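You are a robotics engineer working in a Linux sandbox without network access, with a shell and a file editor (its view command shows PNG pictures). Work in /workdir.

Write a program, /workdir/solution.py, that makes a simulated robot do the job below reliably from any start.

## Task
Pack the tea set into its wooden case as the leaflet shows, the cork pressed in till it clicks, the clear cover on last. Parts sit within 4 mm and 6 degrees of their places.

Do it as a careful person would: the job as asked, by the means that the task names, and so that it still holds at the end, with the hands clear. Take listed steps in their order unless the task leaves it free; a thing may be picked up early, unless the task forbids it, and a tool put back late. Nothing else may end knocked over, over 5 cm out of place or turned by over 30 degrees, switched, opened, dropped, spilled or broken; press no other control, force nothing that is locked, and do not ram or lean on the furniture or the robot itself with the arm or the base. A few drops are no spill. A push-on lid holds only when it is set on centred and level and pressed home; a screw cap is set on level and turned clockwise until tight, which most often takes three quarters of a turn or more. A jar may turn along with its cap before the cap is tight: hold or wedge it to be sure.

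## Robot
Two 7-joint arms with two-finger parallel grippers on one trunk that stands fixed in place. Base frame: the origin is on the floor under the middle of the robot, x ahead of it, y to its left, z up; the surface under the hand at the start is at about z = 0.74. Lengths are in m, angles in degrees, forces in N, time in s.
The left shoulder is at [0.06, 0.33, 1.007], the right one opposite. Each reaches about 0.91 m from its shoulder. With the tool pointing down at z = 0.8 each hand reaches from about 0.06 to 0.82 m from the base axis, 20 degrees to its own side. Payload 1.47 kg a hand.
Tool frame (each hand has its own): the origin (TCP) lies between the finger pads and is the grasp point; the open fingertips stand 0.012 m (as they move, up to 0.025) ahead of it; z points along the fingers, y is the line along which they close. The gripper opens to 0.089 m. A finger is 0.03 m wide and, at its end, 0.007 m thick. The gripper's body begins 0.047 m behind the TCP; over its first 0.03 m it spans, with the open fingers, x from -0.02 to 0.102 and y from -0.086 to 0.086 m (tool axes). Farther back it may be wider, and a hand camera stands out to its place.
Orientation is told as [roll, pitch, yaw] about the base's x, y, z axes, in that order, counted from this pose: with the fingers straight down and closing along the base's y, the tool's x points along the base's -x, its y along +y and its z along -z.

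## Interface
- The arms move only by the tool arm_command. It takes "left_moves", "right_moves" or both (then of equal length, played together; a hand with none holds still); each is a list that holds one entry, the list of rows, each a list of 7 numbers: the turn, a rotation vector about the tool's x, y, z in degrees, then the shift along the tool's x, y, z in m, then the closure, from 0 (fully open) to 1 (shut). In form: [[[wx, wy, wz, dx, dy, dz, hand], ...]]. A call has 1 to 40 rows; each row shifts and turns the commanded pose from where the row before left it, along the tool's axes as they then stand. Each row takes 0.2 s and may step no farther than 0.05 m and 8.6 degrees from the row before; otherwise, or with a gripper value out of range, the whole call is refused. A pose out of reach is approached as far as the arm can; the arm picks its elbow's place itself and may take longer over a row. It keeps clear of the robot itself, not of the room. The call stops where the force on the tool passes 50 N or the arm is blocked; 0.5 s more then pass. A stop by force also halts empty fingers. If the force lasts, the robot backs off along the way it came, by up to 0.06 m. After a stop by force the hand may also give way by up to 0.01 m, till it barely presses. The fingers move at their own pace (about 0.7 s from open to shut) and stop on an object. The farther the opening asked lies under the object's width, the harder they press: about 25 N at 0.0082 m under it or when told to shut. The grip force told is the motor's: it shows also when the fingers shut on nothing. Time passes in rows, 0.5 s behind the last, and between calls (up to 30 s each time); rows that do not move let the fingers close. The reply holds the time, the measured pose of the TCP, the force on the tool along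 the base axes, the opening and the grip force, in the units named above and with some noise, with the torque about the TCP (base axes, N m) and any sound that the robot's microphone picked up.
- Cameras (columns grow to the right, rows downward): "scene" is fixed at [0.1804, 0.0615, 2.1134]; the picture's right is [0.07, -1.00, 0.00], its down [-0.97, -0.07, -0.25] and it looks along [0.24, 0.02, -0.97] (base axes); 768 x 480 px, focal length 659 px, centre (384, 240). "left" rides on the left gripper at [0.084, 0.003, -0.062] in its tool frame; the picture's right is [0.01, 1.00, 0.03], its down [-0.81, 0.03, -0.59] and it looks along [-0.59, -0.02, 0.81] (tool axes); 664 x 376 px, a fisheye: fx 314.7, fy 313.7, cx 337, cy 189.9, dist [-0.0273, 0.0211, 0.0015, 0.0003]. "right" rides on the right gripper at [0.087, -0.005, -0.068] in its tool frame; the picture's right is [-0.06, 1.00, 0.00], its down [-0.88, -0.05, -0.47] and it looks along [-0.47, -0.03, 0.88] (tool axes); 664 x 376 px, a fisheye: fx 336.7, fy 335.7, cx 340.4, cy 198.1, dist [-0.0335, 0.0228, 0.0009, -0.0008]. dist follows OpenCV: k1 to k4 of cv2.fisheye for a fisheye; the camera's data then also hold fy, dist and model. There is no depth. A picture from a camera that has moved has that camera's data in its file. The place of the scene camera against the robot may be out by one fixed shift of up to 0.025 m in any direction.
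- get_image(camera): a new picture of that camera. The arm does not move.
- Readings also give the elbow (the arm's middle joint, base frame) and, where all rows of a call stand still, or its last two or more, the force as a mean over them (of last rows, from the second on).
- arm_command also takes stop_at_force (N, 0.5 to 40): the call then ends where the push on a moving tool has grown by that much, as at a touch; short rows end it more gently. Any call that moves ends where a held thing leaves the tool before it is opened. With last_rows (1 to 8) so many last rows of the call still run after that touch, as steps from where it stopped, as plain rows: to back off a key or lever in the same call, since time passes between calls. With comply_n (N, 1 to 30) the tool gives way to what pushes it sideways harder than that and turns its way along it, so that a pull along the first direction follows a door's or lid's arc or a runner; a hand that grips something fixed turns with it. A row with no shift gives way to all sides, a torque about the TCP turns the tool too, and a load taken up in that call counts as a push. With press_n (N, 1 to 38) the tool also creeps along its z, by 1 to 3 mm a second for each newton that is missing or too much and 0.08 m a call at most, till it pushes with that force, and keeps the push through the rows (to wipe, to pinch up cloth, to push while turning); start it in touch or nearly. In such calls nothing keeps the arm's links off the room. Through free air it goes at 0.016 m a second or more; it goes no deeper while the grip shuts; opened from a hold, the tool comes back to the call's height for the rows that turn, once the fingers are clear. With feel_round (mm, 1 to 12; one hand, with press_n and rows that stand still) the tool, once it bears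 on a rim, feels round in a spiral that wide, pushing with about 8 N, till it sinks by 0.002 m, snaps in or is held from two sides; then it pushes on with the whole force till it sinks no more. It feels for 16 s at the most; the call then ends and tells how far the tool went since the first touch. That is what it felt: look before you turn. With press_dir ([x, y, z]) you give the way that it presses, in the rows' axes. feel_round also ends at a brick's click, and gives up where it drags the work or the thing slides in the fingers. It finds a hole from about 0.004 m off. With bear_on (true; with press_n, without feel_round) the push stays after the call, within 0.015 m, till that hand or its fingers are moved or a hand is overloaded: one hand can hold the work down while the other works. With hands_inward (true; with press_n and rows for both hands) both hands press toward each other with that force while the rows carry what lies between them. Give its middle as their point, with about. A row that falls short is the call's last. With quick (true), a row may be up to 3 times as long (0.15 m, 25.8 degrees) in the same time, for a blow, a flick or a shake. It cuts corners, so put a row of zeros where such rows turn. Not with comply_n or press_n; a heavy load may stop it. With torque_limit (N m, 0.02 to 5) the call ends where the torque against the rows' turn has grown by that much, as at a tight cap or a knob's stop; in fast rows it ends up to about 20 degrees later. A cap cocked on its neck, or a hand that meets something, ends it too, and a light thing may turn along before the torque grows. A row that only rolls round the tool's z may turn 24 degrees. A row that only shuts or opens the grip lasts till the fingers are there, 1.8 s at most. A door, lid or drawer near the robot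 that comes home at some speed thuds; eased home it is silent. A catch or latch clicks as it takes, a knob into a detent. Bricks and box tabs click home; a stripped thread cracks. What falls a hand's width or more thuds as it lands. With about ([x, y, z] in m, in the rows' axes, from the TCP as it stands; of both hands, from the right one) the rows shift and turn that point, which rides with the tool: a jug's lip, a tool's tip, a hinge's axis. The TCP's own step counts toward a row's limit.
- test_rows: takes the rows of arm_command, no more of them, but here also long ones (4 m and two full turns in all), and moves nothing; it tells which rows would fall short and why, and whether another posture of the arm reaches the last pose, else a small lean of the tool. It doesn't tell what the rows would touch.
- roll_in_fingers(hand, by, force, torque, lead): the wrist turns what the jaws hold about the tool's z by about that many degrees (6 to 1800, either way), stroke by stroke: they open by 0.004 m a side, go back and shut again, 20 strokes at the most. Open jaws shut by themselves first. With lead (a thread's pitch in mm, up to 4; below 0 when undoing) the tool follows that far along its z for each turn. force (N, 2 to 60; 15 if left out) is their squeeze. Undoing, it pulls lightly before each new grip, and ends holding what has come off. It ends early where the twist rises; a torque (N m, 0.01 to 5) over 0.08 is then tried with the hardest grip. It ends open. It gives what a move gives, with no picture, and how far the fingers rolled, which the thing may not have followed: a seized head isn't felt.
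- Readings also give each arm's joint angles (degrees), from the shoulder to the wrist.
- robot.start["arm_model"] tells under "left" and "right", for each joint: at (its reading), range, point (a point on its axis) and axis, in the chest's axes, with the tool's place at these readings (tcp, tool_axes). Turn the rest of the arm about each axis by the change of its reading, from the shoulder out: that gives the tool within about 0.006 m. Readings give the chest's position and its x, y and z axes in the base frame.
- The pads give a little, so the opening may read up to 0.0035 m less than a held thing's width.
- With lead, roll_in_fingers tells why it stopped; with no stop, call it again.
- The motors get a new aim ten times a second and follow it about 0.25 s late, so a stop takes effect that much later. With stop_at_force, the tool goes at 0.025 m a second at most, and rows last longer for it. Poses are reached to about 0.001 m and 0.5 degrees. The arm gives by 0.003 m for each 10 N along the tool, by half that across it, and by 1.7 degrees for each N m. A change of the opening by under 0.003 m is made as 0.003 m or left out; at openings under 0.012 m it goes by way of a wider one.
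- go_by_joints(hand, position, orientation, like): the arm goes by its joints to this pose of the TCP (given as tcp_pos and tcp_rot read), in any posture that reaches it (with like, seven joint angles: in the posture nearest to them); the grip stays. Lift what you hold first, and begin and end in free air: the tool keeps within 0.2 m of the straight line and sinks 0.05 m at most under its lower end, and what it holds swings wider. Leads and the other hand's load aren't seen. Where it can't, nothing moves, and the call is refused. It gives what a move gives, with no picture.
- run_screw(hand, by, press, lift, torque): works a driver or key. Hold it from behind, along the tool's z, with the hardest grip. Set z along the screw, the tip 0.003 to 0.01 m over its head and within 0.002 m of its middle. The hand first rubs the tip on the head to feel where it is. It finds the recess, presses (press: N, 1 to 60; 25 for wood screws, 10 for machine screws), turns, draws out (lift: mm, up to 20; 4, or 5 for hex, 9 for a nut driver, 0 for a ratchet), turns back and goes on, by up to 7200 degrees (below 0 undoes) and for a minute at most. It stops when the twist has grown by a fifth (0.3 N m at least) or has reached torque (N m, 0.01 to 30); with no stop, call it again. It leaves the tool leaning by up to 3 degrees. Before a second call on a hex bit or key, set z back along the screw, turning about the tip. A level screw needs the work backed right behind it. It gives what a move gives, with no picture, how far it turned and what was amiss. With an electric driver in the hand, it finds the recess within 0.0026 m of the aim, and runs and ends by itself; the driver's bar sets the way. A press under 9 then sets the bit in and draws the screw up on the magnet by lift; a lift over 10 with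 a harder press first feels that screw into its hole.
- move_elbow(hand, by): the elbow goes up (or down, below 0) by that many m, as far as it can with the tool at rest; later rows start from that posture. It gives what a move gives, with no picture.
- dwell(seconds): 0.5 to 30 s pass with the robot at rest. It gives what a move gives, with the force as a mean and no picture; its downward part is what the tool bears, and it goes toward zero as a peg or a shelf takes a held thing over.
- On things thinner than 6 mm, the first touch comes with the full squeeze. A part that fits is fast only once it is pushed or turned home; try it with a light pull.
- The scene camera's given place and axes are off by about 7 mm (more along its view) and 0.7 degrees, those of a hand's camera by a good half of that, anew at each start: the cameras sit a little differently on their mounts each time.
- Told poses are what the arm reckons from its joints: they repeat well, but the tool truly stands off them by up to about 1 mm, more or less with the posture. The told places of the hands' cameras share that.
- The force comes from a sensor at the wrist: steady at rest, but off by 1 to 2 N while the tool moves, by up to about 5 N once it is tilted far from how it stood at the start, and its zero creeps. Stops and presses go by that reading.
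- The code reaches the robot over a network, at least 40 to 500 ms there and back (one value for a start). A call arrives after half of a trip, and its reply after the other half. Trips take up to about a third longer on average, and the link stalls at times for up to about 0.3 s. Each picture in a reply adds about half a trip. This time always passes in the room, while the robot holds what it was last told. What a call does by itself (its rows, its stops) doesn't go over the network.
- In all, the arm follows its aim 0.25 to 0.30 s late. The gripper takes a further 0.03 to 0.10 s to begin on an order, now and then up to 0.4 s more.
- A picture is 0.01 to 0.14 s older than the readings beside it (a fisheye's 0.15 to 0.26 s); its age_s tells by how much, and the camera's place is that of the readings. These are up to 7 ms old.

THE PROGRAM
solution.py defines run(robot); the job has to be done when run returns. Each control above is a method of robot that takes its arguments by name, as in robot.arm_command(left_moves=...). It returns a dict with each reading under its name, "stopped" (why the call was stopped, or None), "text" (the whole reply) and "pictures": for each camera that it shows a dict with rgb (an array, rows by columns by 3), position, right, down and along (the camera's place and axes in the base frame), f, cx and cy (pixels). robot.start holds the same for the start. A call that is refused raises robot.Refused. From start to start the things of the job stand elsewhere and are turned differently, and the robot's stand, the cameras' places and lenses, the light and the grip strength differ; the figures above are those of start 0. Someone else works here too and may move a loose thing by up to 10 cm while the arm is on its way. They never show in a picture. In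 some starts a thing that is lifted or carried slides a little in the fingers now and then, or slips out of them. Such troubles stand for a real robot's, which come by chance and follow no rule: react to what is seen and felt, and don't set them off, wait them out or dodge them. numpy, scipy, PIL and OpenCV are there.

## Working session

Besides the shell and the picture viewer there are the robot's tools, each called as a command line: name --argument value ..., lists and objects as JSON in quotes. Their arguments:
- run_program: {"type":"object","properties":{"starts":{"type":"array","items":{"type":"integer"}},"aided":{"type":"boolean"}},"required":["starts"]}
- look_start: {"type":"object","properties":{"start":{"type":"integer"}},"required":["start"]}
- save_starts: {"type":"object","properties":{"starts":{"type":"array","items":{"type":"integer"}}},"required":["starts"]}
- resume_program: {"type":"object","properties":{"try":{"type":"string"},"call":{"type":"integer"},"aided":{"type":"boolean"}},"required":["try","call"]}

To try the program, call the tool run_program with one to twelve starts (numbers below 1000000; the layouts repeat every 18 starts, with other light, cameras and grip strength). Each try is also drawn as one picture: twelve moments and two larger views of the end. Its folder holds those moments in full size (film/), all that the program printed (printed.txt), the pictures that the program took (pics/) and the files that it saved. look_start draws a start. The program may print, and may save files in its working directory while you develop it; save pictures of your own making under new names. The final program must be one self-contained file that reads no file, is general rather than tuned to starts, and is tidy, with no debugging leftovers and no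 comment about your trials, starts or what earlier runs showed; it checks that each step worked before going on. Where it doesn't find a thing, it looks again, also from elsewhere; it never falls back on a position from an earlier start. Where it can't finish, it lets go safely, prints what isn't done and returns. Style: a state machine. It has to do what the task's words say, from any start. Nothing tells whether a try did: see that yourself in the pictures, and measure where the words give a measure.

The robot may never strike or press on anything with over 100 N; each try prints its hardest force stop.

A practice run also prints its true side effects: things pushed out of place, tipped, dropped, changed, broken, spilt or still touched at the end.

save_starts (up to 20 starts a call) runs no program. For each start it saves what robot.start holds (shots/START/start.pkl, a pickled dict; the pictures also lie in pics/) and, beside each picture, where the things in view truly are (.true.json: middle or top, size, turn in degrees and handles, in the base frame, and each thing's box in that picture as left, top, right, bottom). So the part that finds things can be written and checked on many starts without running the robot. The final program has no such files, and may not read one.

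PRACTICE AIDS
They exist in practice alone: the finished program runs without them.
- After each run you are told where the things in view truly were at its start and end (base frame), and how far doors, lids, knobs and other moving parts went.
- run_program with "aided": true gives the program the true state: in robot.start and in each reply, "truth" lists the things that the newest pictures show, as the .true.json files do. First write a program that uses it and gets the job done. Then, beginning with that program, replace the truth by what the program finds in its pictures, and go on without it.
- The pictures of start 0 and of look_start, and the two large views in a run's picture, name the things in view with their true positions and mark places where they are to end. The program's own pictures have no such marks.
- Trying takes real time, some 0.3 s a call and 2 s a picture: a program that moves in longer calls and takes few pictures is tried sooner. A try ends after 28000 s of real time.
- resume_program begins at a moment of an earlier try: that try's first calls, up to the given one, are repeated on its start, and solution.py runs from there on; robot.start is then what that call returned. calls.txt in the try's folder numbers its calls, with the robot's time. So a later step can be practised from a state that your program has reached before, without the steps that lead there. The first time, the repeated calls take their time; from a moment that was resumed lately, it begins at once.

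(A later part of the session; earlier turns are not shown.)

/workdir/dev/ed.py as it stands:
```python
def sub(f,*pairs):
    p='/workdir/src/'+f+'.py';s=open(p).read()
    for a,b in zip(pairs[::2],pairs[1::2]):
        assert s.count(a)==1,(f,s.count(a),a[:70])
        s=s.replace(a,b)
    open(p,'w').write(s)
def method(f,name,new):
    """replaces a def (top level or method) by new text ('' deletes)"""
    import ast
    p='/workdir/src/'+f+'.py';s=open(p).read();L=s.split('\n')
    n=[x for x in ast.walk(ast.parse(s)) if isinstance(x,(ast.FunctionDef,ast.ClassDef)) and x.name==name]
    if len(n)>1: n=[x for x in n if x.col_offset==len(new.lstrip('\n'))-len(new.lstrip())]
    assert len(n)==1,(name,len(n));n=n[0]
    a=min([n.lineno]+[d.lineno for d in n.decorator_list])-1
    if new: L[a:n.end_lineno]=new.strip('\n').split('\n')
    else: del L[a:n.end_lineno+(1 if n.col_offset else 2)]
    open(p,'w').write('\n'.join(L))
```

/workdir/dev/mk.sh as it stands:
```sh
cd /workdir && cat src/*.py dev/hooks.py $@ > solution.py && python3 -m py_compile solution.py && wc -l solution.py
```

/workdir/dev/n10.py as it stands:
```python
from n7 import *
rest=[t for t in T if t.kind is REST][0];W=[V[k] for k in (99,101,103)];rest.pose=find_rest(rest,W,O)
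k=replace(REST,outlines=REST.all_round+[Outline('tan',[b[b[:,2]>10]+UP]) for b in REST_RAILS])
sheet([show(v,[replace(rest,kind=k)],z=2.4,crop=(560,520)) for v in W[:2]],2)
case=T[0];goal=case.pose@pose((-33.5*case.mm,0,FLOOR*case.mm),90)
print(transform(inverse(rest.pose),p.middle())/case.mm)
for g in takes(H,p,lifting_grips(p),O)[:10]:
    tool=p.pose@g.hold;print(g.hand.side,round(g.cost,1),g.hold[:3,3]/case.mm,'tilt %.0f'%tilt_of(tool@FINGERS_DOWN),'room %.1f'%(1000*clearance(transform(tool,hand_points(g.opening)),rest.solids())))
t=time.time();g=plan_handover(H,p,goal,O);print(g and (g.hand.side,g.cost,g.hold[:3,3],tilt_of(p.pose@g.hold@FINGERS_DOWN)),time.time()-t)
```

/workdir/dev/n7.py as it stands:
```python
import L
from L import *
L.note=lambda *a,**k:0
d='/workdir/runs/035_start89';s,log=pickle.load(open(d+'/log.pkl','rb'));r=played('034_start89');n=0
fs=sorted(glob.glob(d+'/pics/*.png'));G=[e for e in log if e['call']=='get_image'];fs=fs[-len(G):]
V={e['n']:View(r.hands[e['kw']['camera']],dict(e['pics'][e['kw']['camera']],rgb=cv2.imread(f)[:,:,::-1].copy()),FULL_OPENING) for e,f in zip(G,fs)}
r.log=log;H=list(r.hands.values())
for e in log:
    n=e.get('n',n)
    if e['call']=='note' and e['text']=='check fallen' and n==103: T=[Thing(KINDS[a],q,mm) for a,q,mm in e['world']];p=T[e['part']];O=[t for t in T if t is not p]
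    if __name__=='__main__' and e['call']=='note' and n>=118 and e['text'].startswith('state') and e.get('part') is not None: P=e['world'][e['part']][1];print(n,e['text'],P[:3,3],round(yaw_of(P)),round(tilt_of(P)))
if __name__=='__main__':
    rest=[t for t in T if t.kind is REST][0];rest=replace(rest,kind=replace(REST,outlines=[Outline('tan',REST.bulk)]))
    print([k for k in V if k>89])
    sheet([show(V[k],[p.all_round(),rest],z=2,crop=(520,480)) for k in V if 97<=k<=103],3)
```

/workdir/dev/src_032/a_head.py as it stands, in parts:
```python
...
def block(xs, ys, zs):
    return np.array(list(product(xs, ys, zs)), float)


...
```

```bash
cd /workdir/dev; python3 - <<'E'
from ed import sub
sub('b_shapes','block((-52, 52), (groove','block((-51, 51), (groove')
E
python3 n10.py 2>&1 | tail -12; sh mk.sh dev/xr.py; cat res.py | head -50
```

```text
[  5.985 -15.233  12.984]
left 16.9 [-64.     19.395  22.635] tilt 0 room 1.4
left 16.9 [-64.     19.395  22.635] tilt 0 room 1.4
right 18.4 [-64.     19.395  22.635] tilt 0 room 1.4
right 19.1 [-64.     19.395  22.635] tilt 0 room 1.4
left 24.5 [21.    23.489 18.993] tilt 12 room -0.6
left 24.5 [21.    23.489 18.993] tilt 12 room -0.6
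left 24.8 [48.    23.489 18.993] tilt 12 room -0.5
left 24.8 [48.    23.489 18.993] tilt 12 room -0.5
left 24.9 [54.    23.489 18.993] tilt 12 room -0.5
left 24.9 [54.    23.489 18.993] tilt 12 room -0.5
('left', np.float64(16.875162780274298), array([-0.059,  0.018,  0.021]), np.float64(0.28604397680287036)) 0.24875855445861816
2135 solution.py
"""python3 res.py RUN CALL LASTSTEP : writes dev/xr.py, a practice hook that goes on from the first TROUBLE after that call"""
from L import *
r=played(sys.argv[1]);n=0;homes={}
for e in r.log:
    n=e.get('n',n);side=e.get('side') or locals().get('side')
    if e['call']=='note' and e['text'].startswith('grip') and e['part'] not in homes: homes[e['part']]=e['world'][e['part']][1]
    if e['call']=='note' and e['text'].startswith('found'): first=e['world']
    if n>=int(sys.argv[2]) and e['call']=='note' and e['text'].startswith('TROUBLE'): break
print('resume at call',n,e['text'],side)
S=dict(world=e['world'],first=first,part=e['part'],homes=homes,side=side,hands={k:(h.told_mount,h.mount,h.white,h.palette) for k,h in r.hands.items()},last=int(sys.argv[3]))
open('xr.py','w').write(f'''_S = _pk.loads({pickle.dumps(S,2)!r})
_init = Hand.__init__
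def _hinit(self, robot, side):
    class R: start = dict(_START, pictures=_START['pics'])
    _init(self, R, side); self.robot = robot; self.read(robot.start); self.aim = self.tool
    self.told_mount, self.mount, self.white, self.palette = _S['hands'][side]
    self.closure = 1 if side == _S['side'] else 0.0
_START = _pk.loads({pickle.dumps(pickle.load(open(r.dir+'/log.pkl','rb'))[0],2)!r})
Hand.__init__ = _hinit
_survey = Packer.survey
def survey(self):
    Packer.survey = _survey; self.surveys = 1
    K = {{k.name: k for k in globals().values() if isinstance(k, Kind)}}
    self.things = T = [Thing(K[a], p, mm, _S['homes'].get(i)) for i, (a, p, mm) in enumerate(_S['world'])]
    self.case, self.part = T[0], T[_S['part']]
    self.table = faces(np.concatenate([Thing(K[a], p, mm).points(K[a].corners)[:, :2] for a, p, mm in _S['first']]))
    self.hand = [h for h in self.hands if h.side == _S['side']][0]
    for s in self.steps:
        for t in T:
            if t.kind is s.kind and t is not self.part and length(t.position - self.seat_of(s)[:3, 3]) < 0.006: s.thing, s.done = t, True
    self.step = next(s for s in self.steps if not s.done); self.step.attempts = 1
    for s in self.steps[_S['last'] + 1:]: s.done = True
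    return self.recover
Packer.survey = survey
''')
```

```bash
cd /workdir; wc -l solution.py; grep -n "REST_RAILS =" solution.py; grep -c "_hinit" solution.py; ls runs | tail -5
```

```text
2135 solution.py
285:REST_RAILS = [block((-51, 51), (groove + 4 * side, groove + 10 * side), (GROOVE, 13))
2
034_start97
034_start98
034_start99
035_start89
036_start89
```

resume_program --try "034_start89" --call 60

```text
start 89: the program ran to its end; ended at 528 s after 152 calls; force stops 0; side effects: none; picture: runs/037_start89/film.png
truly, at the start (base frame, m): long divider middle [0.487, 0.163, 0.767], turned -104.0 degrees; short divider middle [0.423, 0.175, 0.767], turned 71.0 degrees; short divider middle [0.478, 0.163, 0.767], turned 71.0 degrees; small blue cup middle [0.416, 0.275, 0.768], turned -80.0 degrees; small blue cup middle [0.298, -0.174, 0.768], turned 81.0 degrees; small blue cup middle [0.362, 0.072, 0.768], turned -81.0 degrees; white brewing mug middle [0.591, -0.073, 0.77], turned -33.0 degrees; steel infuser middle [0.596, 0.093, 0.767], turned -148.0 degrees; white mug lid middle [0.603, -0.216, 0.763], turned 120.0 degrees; small red caddy middle [0.347, -0.292, 0.772], turned -17.0 degrees; tea frog middle [0.296, 0.178, 0.774], turned -3.0 degrees; clear cover middle [0.607, -0.423, 0.801], turned 76.0 degrees; cork stopper middle [0.51, -0.23, 0.759], turned -163.0 degrees; divider rest middle [0.462, 0.162, 0.755], turned -109.0 degrees; tea set case middle [0.468, -0.073, 0.763], turned -91.0 degrees; leaflet middle [0.786, -0.109, 0.881], turned -92.0 degrees
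truly, at the end (base frame, m): long divider middle [0.468, -0.071, 0.77], turned 89.0 degrees; short divider middle [0.467, -0.102, 0.77], turned -1.0 degrees; short divider middle [0.469, -0.039, 0.77], turned 179.0 degrees; small blue cup middle [0.416, 0.275, 0.768], turned -80.0 degrees; small blue cup middle [0.298, -0.174, 0.768], turned 81.0 degrees; small blue cup middle [0.373, 0.061, 0.768], turned -86.0 degrees; white brewing mug middle [0.591, -0.073, 0.77], turned -33.0 degrees; steel infuser middle [0.596, 0.093, 0.767], turned -148.0 degrees; white mug lid middle [0.603, -0.216, 0.763], turned 120.0 degrees; small red caddy middle [0.347, -0.292, 0.772], turned -17.0 degrees; tea frog middle [0.296, 0.178, 0.774], turned -3.0 degrees; clear cover middle [0.607, -0.423, 0.801], turned 76.0 degrees; cork stopper middle [0.51, -0.23, 0.759], turned -163.0 degrees; green mailer left inner wall middle [0.371, -0.716, 0.75], turned to -0.0 degrees (shut 90.0, open 0.0); tea brick middle [0.505, -0.681, 0.757], turned -28.0 degrees; green mailer left wall top middle [0.37, -0.752, 0.75], turned to -0.0 degrees (shut 90.0, open 0.0)
truly, parts that move: green mailer left inner wall turns from 90 (shut) to 0 (open) degrees: -0 at the start, -0 to -0 on the way, -0 at the end; green mailer left wall top turns from 90 (shut) to 0 (open) degrees: -0 at the start, -0 to -0 on the way, -0 at the end
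Setback in pick: the fingers met something at the long divider.
Setback in pick: the fingers met something at the long divider.
Setback in locate: the short divider is not where it was.
The tea set is packed.
```

View /workdir/runs/037_start89/film.png

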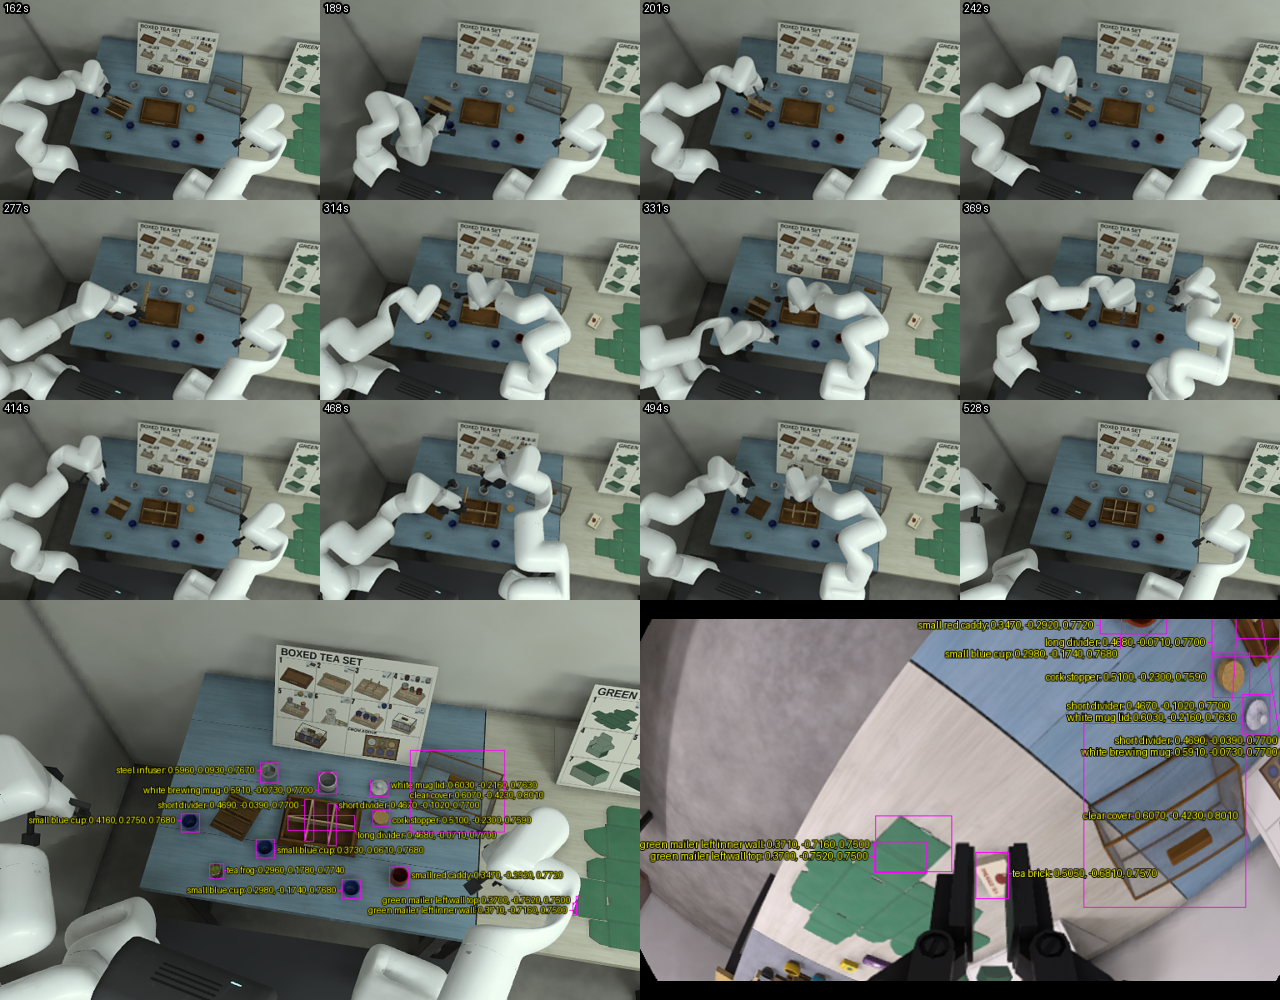

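```bash
cd /workdir/dev; python3 lg.py 037_start89 | cut -c1-150 | head -120
```

```text
== 037_start89
8 target case [-0.1 -0.6 0 0 0 0.1] 0.99 96  
8 rest 0.8854625550660793 201  
8 gaps 0.05461010271937039 0.5909053646610062  
8 gaps 0.011239208905669198 -0.5909053646610061  
8 FALLEN True 0.84 long divider 
8 check fallen  
8 plan long divider inf  
8 stopover 12.145156881795412 True  
14 TROUBLE pick the fingers met something at the long divider long divider 
22 target case [0.2 0.7 0 0 0 -0.1] 1.0 61  
22 rest 0.8152173913043478 225  
22 gaps 0.06253162328081582 0.5956993301735537  
22 gaps 0.018009880056075015 -0.5956993301735536  
22 FALLEN True 0.84 long divider 
22 check fallen  
22 plan long divider inf  
22 stopover 11.368442385611978 True  
28 TROUBLE pick the fingers met something at the long divider long divider 
36 target case [-0.2 0 0 0 0 0.1] 0.99 79  
36 rest 0.8405797101449275 232  
36 gaps 0.03294891185248498 0.43852078290594904  
36 gaps 0.023336167758653756 -0.4385207829059489  
36 FALLEN True 0.85 long divider 
36 check fallen  
36 plan long divider inf  
36 stopover inf None  
44 grip 28.2 [0.1 -0.4 0.1]  
50 grip 4.8 [0.2 -0.5 0.4]  
57 target case [-0.1 0.4 0.4 0 0 -0.2] 1.0 244  
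58 held [0.2 0 0 0 0.1 0 ] 0.89 75  
58 held [0 0.1 0 0 0 -0.1] 0.89 75  
60 target case [0 -0.2 0.6 0 0 0 ] 0.99 209  
61 held [0.1 0 -0.1 0 0 0 ] 0.96 79  
61 held [0 0 0 0 0 -0.] 0.96 79  
67 lower True [1.1 0.5 -0.2 0.2 0 -0.1] [0.3 -0.4 0.6]  
70 target case [-1.6 -0.4 0.8 0 0 0.1] 1.0 278  
71 check [0.5 0.2 -0.1 0 0 -0.2] 0.96 282  
71 plan short divider 2.7  
79 grip 5.2 [-0.1 -0.1 0.4]  
83 target case [-0.1 -0.5 -0.5 0 0 0.1] 0.97 218  
84 held [-0.7 0 0.9 0 -0.3 0 ] 0.92 56  
84 held [0 0 0 0 0 0.] 0.92 56  
86 target case [0.2 0.3 -0.4 0 0 0 ] 0.98 213  
87 held [0.3 0 0 0 0.1 0 ] 0.98 58  
87 held [0 0 0 0 0 -0.] 0.98 58  
93 lower True [1.5 -0.4 0.7 -0.2 0.2 0 ] [-0.2 -0.3 1.1]  
96 target case [0 -2.3 -0.5 0 0 -0.3] 0.98 214  
97 check [0.6 -0.3 -0.8 0 0 0.2] 0.93 188  
97 plan short divider 2.6  
100 LOST 0.26 31 3.3 short divider 
100 TROUBLE locate the short divider is not where it was short divider 
108 SEARCH 0 short divider 
114 target case [0.7 0.8 0 0 0 0.1] 0.99 85  
114 rest 0.8612903225806452 267  
114 gaps 0.7003236727856622 0.40757775200552315  
114 gaps 0.01366223480121185 -0.40757775200552326  
114 FALLEN True 0.91 short divider 
114 check fallen  
114 plan short divider inf  
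114 stopover inf None  
123 grip 27.3 [0 -0.3 0.4]  
129 grip 5.2 [0.3 0.6 1.4]  
136 target case [-1.7 0.3 0 0 0 -0.2] 0.99 261  
137 held [0.3 0 0.2 0 1. 0 ] 0.97 61  
137 held [0 0.1 0 0 0 0 ] 0.97 61  
139 target case [0.5 -0.2 0 0 0 0 ] 0.98 220  
140 held [-0.2 0 -0.4 0 -1.2 0 ] 0.84 52  
140 held [0 0 0 0 0 -0.] 0.84 52  
146 lower True [1.9 -0.3 -0.7 0 0 0 ] [0 -0.1 1.5]  
149 target case [-1.1 1.7 -0.1 0 0 -0.1] 1.0 260  
150 check [-0.1 -0.3 0.6 0 0 0.2] 0.99 246  
```

```bash
cd /workdir/dev; rm -rf src_038; cp -r ../src src_038; python3 final.py; cp ../solution.py sol_038.py; cd ..; python3 -m py_compile solution.py; grep -n "note\b\|note(\|pickle\|open(\|truth\|dbg" solution.py
```

```text
unused ['_', '__init__']
undefined {'trouble'}
2038 lines; over 120: []
433:    def open(self):
1605:        """Takes note of the case's new place; what is packed in it goes along."""
```

```bash
cd /workdir; cat src/f_find.py
```

```text
# ---------------------------------------------------------------- finding the things

GOOD_FIT, FAIR_FIT = 0.55, 0.35     # the share of its outline that a standing and a fallen thing have to show


def edge_field(image):
    """Edges as complex numbers: the square of their strength, at twice their angle."""
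    image = cv2.GaussianBlur(image, (0, 0), 0.7)
    down, right = np.gradient(np.atleast_3d(image), axis=(0, 1))
    return ((down + 1j * right) ** 2).sum(axis=2)


def correlated(image, kernel):
    return sum(cv2.filter2D(np.float32(part(image)), -1, np.float32(part(kernel)), borderType=cv2.BORDER_CONSTANT)
               for part in (np.real, np.imag) if part(kernel).any()) / np.abs(kernel).sum()


class Chart:
    """Top-down maps of a patch of the table, merged from several views."""

    def __init__(self, views, centre, halves, step):
        self.views, self.step = views, step
        axes = [np.arange(middle - half, middle + half, step) for middle, half in zip(centre, halves)]
        self.places = np.float32(np.dstack(np.meshgrid(*axes, [0], indexing="ij")))

    def merged(self, z, values):
        """The mean over the views of values(view, pixels) at height z; steep views count most."""
        points, total, weight = self.places + UP * z, np.zeros(self.places.shape[:2]), 0
        for view in self.views:
            pixels = view.project(points)
            share = sample(view.open, pixels) * unit(view.camera[:3, 3] - points)[..., 2] ** 4
            total, weight = total + share * values(view, pixels), weight + share
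        return total / (weight + 1e-12)

    def colour(self, z, name):
        return self.merged(z, lambda view, pixels: view.colour_at(name, pixels))

    def own_colour(self, z, name, solids):
        """The colour at height z. A view tells nothing where it is blocked or looks on to one of the solids."""
        points, values = self.places + UP * z, []
        for view in self.views:
            eye, pixels = view.camera[:3, 3], view.project(points)
            value = np.where(sample(view.open, pixels), view.colour_at(name, pixels), 0.3)
            strong = value > 0.3
            value[strong] = np.where(hidden(eye, eye + unit(points[strong] - eye), solids, 3 * MM), 0.3, value[strong])
            values.append(value)
        return np.mean(values, axis=0)

    def edges(self, z):
        def clear_edges(view, pixels):
            edges = edge_field(np.float32(sample(view.rgb, pixels)))
            return edges / (np.abs(edges) + 20)
        return self.merged(z, clear_edges)

    def footprint(self, corners, yaw=0.0, grown=0.0):
        """A small map that is 1 under the corners' hull."""
        cells = transform(pose(yaw=yaw), corners)[:, :2] / self.step
        half = int(np.abs(cells).max() + 0.025 / self.step)
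        planes = ConvexHull(cells).equations
        grid = np.moveaxis(np.mgrid[-half:half + 1, -half:half + 1], 0, 2)
        outside = (grid @ planes[:, :2].T + planes[:, 2]).max(axis=2)
        return np.float32(np.clip(0.5 + grown / self.step - outside, 0, 1))

    def share(self, colour, corners, yaw=0.0):
        """At each place, how much of the footprint has the colour."""
        return correlated(colour, self.footprint(corners, yaw))

    def contrast(self, colour, corners, yaw=0.0, band=12 * MM):
        """At each place, how much more colour lies within the footprint than around it."""
        around = self.footprint(corners, yaw, band) - self.footprint(corners, yaw, 2 * MM)
        return self.share(colour, corners, yaw) - correlated(colour, around)

    def rim(self, edges, corners, yaw=0.0):
        """At each place, how well the edges follow the footprint's outline."""
        return correlated(edges, edge_field(self.footprint(corners, yaw)))

    def peaks(self, scores, yaws, z, apart=(0.03, 0.03)):
        """The poses and scores of the peaks in the score maps (one for each yaw), best first."""
        best, turn = np.max(scores, axis=0), np.argmax(scores, axis=0)
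        while best.max() > 0.15:
            cell = np.unravel_index(best.argmax(), best.shape)
            place = pose(self.places[cell] + UP * z, yaws[turn[cell]])
            yield place, best[cell]
            best = best * (np.abs(transform(inverse(place), self.places)[..., :2]) > apart).any(axis=2)


def sightings_of(thing, views, others, frame):
    """The thing's outlines in the views, where x moves it in the axes of frame."""
    local = scaled(inverse(frame) @ thing.pose, thing.mm)
    blockers = [solid for other in others if other is not thing and length(other.position - thing.position) < 0.25
                for solid in other.screens()]

    def in_camera(view):
        to_camera = inverse(view.camera) @ frame
        return lambda x: to_camera @ motion(x) @ local

    return [Sighting(view, outline, in_camera(view), blockers) for view in views for outline in thing.kind.outlines]


def measure(thing, views, others, spread, frame=None):
    """The pose that best fits the thing's outlines in the views, and the fit.

    spread tells how far it may be shifted (mm) and turned (degrees) in the axes of frame.
    """
    frame = thing.pose if frame is None else frame
    spread = np.array(spread) * (MM, MM, MM, 1, 1, thing.kind.period > 15) + 1e-5
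    sightings = sightings_of(thing, views, others, frame)
    found = fit(sightings, spread, (4, 2, 2))
    for start in [np.zeros(6)] + [side * step for step in np.diag(spread) for side in (1, -1)
                                  if step[:3].sum() > 1.6 * MM or step[3:].sum() > 2.5]:
        if found.support < 0.9 and len(views) < 3:
            found = max(found, fit(sightings, spread, (8, 4, 2, 2), start),
                        key=lambda entry: entry.support - 0.02 * length(entry.x / spread))
    return frame @ motion(found.x) @ inverse(frame) @ thing.pose, found


def measure_at_rest(thing, views, others):
    """Measures a thing that is not held. One that stands upright keeps its height."""
    if not thing.upright:
        return measure(thing.all_round(), views, others, (2, 2, 2, 2, 2, 2))
    place, found = measure(thing, views, others, (3, 3, 0.3, 0, 0, 8 if thing.kind is FROG else 2))
    return standing(place, thing.position[2]), found


def measure_held(thing, views, others, spread, tool):
    """Measures a thing in the fingers. Where it does not show as expected, it may have slid or swung there."""
    pads = tool @ pose((0, 0, 0.015))
    place, found = measure(thing, views, others, spread, pads)
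    if found.support < 0.85:
        guesses = [pads @ pose((0, 0, slide * MM), pitch=swing) @ inverse(pads) @ thing.pose
                   for slide, swing in product(range(0, 21, 4), (0, 12, -12))]
        fits = [measure(replace(thing, pose=guess), views, others, spread, pads) for guess in guesses]
        slid = max(fits, key=lambda entry: entry[1].support)
        if 1 - slid[1].support < 0.62 * (1 - found.support):
            return slid
    return place, found


def facing_pose(thing, views, others):
    """The thing's pose, turned the way in which it best fits the views."""
    fits = [measure(replace(thing, pose=thing.pose @ pose(yaw=turn)), views, others, (1, 1, 0.3, 0, 0, 15))
            for turn in range(0, 360, 40)]
    return standing(max(fits, key=lambda entry: entry[1].support)[0], thing.position[2])


def arm_offset(side, view, held):
    """The shift that makes the other hand's view agree with the fingers of the hand that holds a part."""
    fingers = Sighting(side, finger_outline(view.opening), lambda x: inverse(side.camera) @ shifted(view.tool, -x),
                       held.solids())
    found = fit([fingers], [1.5 * MM] * 3, (6, 3, 2))
    arm_offset.f = found
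    return found.x * (found.support > 0.6)


def standing(place, z):
    """The upright pose at height z that is nearest to a fitted one."""
    return pose((*place[:2, 3], z), yaw_of(place))


def nearest_views(views, position, count=4):
    showing = [view for view in views if sample(view.open, view.project(position[None]))[0]]
    return sorted(showing, key=lambda view: length(view.camera[:3, 3] - position))[:count]


def find_case(views, z):
    chart = Chart(views, (0.5, 0.1), (0.45, 0.75), 6 * MM)
    wood, yaws = chart.colour(z + 0.02, "wood"), np.arange(-180, 0, 3)
    found = []
    for mm in np.arange(0.88, 1.13, 0.04) * MM:
        scores = [chart.contrast(wood, slab(120, 85, 0, 0) * mm, yaw) for yaw in yaws]
        found += [(score, Thing(CASE, place, mm)) for place, score in islice(chart.peaks(scores, yaws, z), 1)]
    score, case = max(found, key=lambda entry: entry[0], default=(0, None))
    if score < 0.4:
        raise Trouble("the case is not to be seen")
    return case


def find_leaflet(views, case):
    """The leaflet, which stands beyond the case and faces the robot."""
    z, middle = case.position[2], case.position + (0.2, 0, 0)
    chart = Chart(views, middle, (0.4, 0.45), 6 * MM)
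    table, yaws = chart.colour(z, "table"), np.arange(-126, -53, 3)
    beyond = (np.abs(chart.places[..., :2] - middle[:2]) < (0.12, 0.2)).all(axis=2)
    scores = [beyond * chart.contrast(-table, block((-0.21, 0.21), (0, 0.1), (0,)), yaw, 20 * MM) for yaw in yaws]
    return [Thing(LEAFLET, place, MM) for place, _ in islice(chart.peaks(scores, yaws, z), 1)]


def find_rest(rest, views, others):
    """The pose of the divider rest, which stands near where it is thought to be."""
    views, z = nearest_views(views, rest.position), rest.position[2]
    chart, yaws = Chart(views, rest.position, (0.2, 0.2), 2.5 * MM), yaw_of(rest.pose) + np.arange(-40, 41, 2)
    wood = chart.colour(z + GROOVE * rest.mm, "wood")
    scores = [chart.contrast(wood, REST.corners * rest.mm, yaw) for yaw in yaws]
    for guess, _ in islice(chart.peaks(scores, yaws, z), 3):
        place, found = measure(replace(rest, pose=guess).all_round(), views[:2], others, (3, 3, 0, 0, 0, 2))
        note("rest", found.support, found.count)
        if found.support > GOOD_FIT:
            return standing(place, z)
    return rest.pose


def divider_spots(chart, corners, z):
    """Looks closely at the places with tan lines for the top edge of a standing divider."""
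    top = z + corners[:, 2].max()
    tan, yaws = chart.colour(top, "tan"), np.arange(0, 180, 5)
    lines = chart.peaks([chart.contrast(tan, corners * (1, 2, 0), yaw) for yaw in yaws], yaws, z, (0.12, 0.09))
    for place, _ in islice(lines, 5):
        patch = Chart(nearest_views(chart.views, place[:3, 3], 8), place[:3, 3], (0.19, 0.19), 1.25 * MM)
        tan, edges, turns = patch.colour(top, "tan"), patch.edges(top), yaw_of(place) + np.arange(-20, 20, 0.8)
        scores = [patch.rim(edges, corners, yaw) * patch.share(tan, corners, yaw) ** 2 for yaw in turns]
        yield from islice(patch.peaks(scores, turns, z, corners.max(axis=0)[:2] + 2 * MM), 5)


def spots(chart, kind, case):
    """Poses on the table where the chart shows something like a part of this kind."""
    z, mm, yaws = case.position[2], case.mm, [0]
    if kind is COVER:
        handle, frame, yaws = chart.colour(z + 106 * mm, "wood"), chart.edges(z + 90 * mm), np.arange(0, 180, 2)
        scores = [chart.contrast(handle, slab(35, 7, 0, 0) * mm, yaw) / 3
                  + chart.rim(frame, slab(109, 75.5, 0, 0) * mm, yaw) for yaw in yaws]
    elif kind in DIVIDERS:
        return sorted(divider_spots(chart, kind.corners * mm, z + GROOVE * mm), key=lambda spot: -spot[1])
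    elif kind is FROG:
        scores = [chart.contrast(chart.colour(z + 44 * mm, "green"), lathe((13 * mm, 0)))]
    else:
        level, disc = z + (11 if kind is LID else kind.height - 1) * mm, lathe((kind.radius * mm, 0))
        share = chart.share(chart.colour(level, kind.colour), disc)
        scores = [chart.rim(chart.edges(level), disc) * np.sqrt(np.abs(share))]
    return chart.peaks(scores, yaws, z, kind.halves * mm + 2 * MM)


def find_parts(kinds, chart, case, known):
    """Things of the wanted kinds in the chart, apart from the known ones; the best fits win."""
    def crowded(thing, others):
        return any(other.kind.outlines and overlap(thing, other) for other in others)

    candidates = []
    for kind in set(kinds):
        for place, score in islice(spots(chart, kind, case), {COVER: 2, SHORT: 14}.get(kind, 7)):
            thing = Thing(kind, place, case.mm)
            views = nearest_views(chart.views, thing.position)
            if views and not crowded(thing, known):
                if kind is FROG:
                    thing.pose = facing_pose(thing, views, known)
                thing.pose, found = measure(thing, views, known, (4, 4, 0, 0, 0, 2))
                thing.dbg = (score, found.support)
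                if found.support > 0.45:
                    candidates.append((found.support + min(score, 0.6) / 2, thing))
    wanted, parts = list(kinds), []
    for _, thing in sorted(candidates, key=lambda entry: (entry[1].kind is SHORT, -entry[0])):
        if thing.kind in wanted and not crowded(thing, parts):
            wanted.remove(thing.kind)
            parts.append(thing)
    find_parts.c = candidates
    return parts


def main_colour(kind):
    return {CORK: "tan", FROG: "green"}.get(kind, kind.outlines and kind.colour)


def likely_poses(kind, colour, chart, case, known, count=1200):
    """Poses, turned any way, in which a part fills the space that has the colour.

    Those that fit well, lie near the chart's middle and have few better neighbours come first.
    """
    outline, random = kind.outlines[-1 if kind in (FROG, COVER) else 0], np.random.default_rng(0)
    levels = case.position[2] + 0.09 * (kind is COVER) + np.arange(0, 0.115, chart.step)
    places = chart.places[:, :, None] + UP * levels[:, None]
    alike = [solid for thing in known for solid in thing.solids()
             if thing.kind is LEAFLET or colour == "bark" or main_colour(thing.kind) == colour != "wood"]
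    volume = np.dstack([chart.own_colour(z, colour, alike) ** 2 for z in levels])

    corners = np.concatenate(outline.solids)
    corners = corners[corners[:, 2] > 12] if kind in (MUG, CADDY, CUP) else corners
    centre = (corners.max(axis=0) + corners.min(axis=0)) / 2
    cloud = random.uniform(-1, 1, (4000, 3)) * (corners.max(axis=0) - centre + 9)
    planes = faces(np.r_[corners, corners - UP * 9 * (kind is INFUSER)] - centre)
    depth = (cloud @ planes[:, :3].T + planes[:, 3]).max(axis=1)
    probes = np.r_[cloud[depth < 0][:80], cloud[(depth > 3) & (depth < 9)][:80]] * case.mm

    def score(positions, turns):
        cells = (probes @ turns.as_matrix().transpose(0, 2, 1) + positions[:, None] - places[0, 0, 0]) / chart.step
        values = map_coordinates(volume, cells.transpose(2, 0, 1), order=1)
        return values[:, :80].mean(axis=1) - 0.6 * values[:, 80:].mean(axis=1)

    broad = grey_opening(volume, (int(0.07 / chart.step),) * 2 + (1,)) * (colour in ("grey", "bark"))
    weights = (volume - broad).ravel().astype(float) ** 3 + 1e-9
    positions = random.choice(places.reshape(-1, 3), count, p=weights / weights.sum())
    tumbled = (random.uniform(size=(count, 1)) < 0.75) & (kind is not COVER)
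    turns = Rotation.from_quat(random.normal(size=(count, 4)) * np.where(tumbled, 1, (0.1, 0.1, 1, 1)))
    scores, lever = score(positions, turns), length(probes).max()
    for size in np.geomspace(12 * MM, 1.5 * MM, 90):
        sizes = size * random.uniform(size=(2, count, 1))
        moved = positions + sizes[0] * random.normal(size=(count, 3))
        turned = turns * Rotation.from_rotvec(sizes[1] * random.normal(size=(count, 3)) / (0.025, lever, lever))
        trial = score(moved, turned)
        better = (trial > scores) & ((kind is not COVER) | (turned.as_matrix()[:, 2, 2] > 0.8))
        positions[better], turns[better], scores[better] = moved[better], turned[better], trial[better]
    rivals = ((length(positions[:, None] - positions) < 0.04) & (scores > scores[:, None])).sum(axis=1)
    order = np.argsort(0.03 * np.log1p(rivals) + length(positions - places.mean(axis=(0, 1, 2))) - scores)
    return [motion(np.r_[positions[k], turns[k].as_rotvec(degrees=True)]) @ pose(-centre * case.mm) for k in order]


def find_fallen(kind, chart, case, known, guesses):
    """The pose in which a part best fits the views, wherever and however it lies, or None."""
    hollow = (REST, MUG) if kind is INFUSER else (REST,)
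    solids = [solid for thing in known if thing.kind not in hollow for solid in thing.solids()] + [table_solid(case)]
    middle = pose(UP * kind.height * (0.9 if kind is COVER else 0.5) * case.mm)
    marks = [(0, 0, z) for z in np.linspace(0, kind.height, 3)] + [(0, kind.radius, 0)] * (kind is FROG)
    body = kind.corners if kind is COVER else np.r_[kind.skin, marks]

    def sunk(thing):
        return max(0, -clearance(thing.points(body), solids) / MM - 2.5)

    def settled(thing, reaches):
        sightings = sightings_of(thing.all_round(), chart.views, known, thing.pose @ middle)
        found = fit(sightings, [0.01] * 3 + [20] * 3, reaches)
        thing = replace(thing, pose=thing.pose @ middle @ motion(found.x) @ inverse(middle))
        return found.support * found.count / (found.count + 40) - 0.03 * sunk(thing), thing

    def alike(thing, other):
        return (other.kind is kind and length(thing.points(marks) - other.points(marks)).max() < 8 * MM
                and (kind.period != 180 or abs(thing.pose[:, 0] @ other.pose[:, 0]) > 0.99))

    def distinct(things, count):
        kept = []
        for thing in things:
            possible = len(kept) < count and sunk(thing) < 6 + kind.radius / 6
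            if possible and not any(alike(thing, other) for other in kept + known):
                kept.append(thing)
        return kept

    colours = [main_colour(kind)] + ["bark"] * (kind is LID)
    likely = [likely_poses(kind, colour, chart, case, known) for colour in colours]
    things = [Thing(kind, place, case.mm) for place in chain(guesses, *zip(*likely))]
    if kind.period == 15:
        for thing, tilt in product(distinct(things, 10), (0, 90)):
            below = (*thing.middle()[:2], case.position[2])
            things.insert(0, replace(thing, pose=thing.laid(below, heading_of(thing.pose), tilt)))
    turns = {COVER: [pose(roll=roll) for roll in range(-16, 17, 8)], FROG: [pose(yaw=yaw) for yaw in range(0, 360, 72)]}
    flips = [middle @ turn @ inverse(middle) for turn in turns.get(kind, [pose(), pose(roll=180)])]
    for count, reaches in ((50, (12, 7, 3)), (8, (7, 4, 2, 2))):
        fits = [settled(replace(thing, pose=thing.pose @ flip), reaches)
                for thing, flip in product(distinct(things, count), flips)]
        fits.sort(key=lambda entry: -entry[0])
        things = [thing for _, thing in fits]
    find_fallen.fits = fits
    for merit, thing in fits:
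        if merit > (0.6 if tilt_of(thing.pose) < 10 else FAIR_FIT) and distinct([thing], 1):
            return levelled(by_notches(thing, chart.views, known) if kind in DIVIDERS else thing.pose, case)
    return None


def by_notches(plate, views, others):
    """A divider's pose, or that turned over: the one that has the notches where the wood shows gaps."""
    blockers = [solid for other in others for solid in other.screens()]

    def gaps(place):
        rows = plate.kind.notches[:, None] + block((-10, 10, -2, 0, 2), (0,), (0,))
        points, contrasts = replace(plate, pose=place).points(rows), []
        for view in views:
            eye, pixels = view.camera[:3, 3], view.project(points)
            shades = np.log(sample(view.rgb, pixels) + 6.0)
            contrast = length(shades[:, :2, None] - shades[:, None, 2:]).min(axis=1).max(axis=1)
            shown = sample(view.open, pixels).all(axis=1) & ~hidden(eye, points.mean(axis=1), blockers)
            face_on = (unit(eye - points.mean(axis=1)) @ place[:3, 1]) ** 2
            contrasts.append(shown * face_on * np.minimum(contrast, 1))
        note("gaps", np.mean(contrasts), place[2, 2])
        return np.mean(contrasts)

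    turned = plate.pose @ pose(UP * plate.kind.height * plate.mm, roll=180)
    return max(plate.pose, turned, key=lambda place: gaps(place) + 0.03 * place[2, 2])


def levelled(place, case):
    """A pose that is nearly upright is made so, on the table or the case's floor if it is about there."""
    levels = case.position[2] + np.array([0, FLOOR]) * case.mm
    z = next((level for level in levels if abs(level - place[2, 3]) < 1.5 * MM), place[2, 3])
    return standing(place, z) if tilt_of(place) < 3 else place


def table_solid(case):
    return np.array([[0, 0, 1, -case.position[2]]])


def overlap(thing, other):
    """Whether the middle of either thing lies within the footprint of the other."""
    return any(np.all(np.abs(transform(inverse(b.pose), a.position)[:2]) < b.kind.halves * b.mm + 2 * MM)
               for a, b in ((thing, other), (other, thing)))
```

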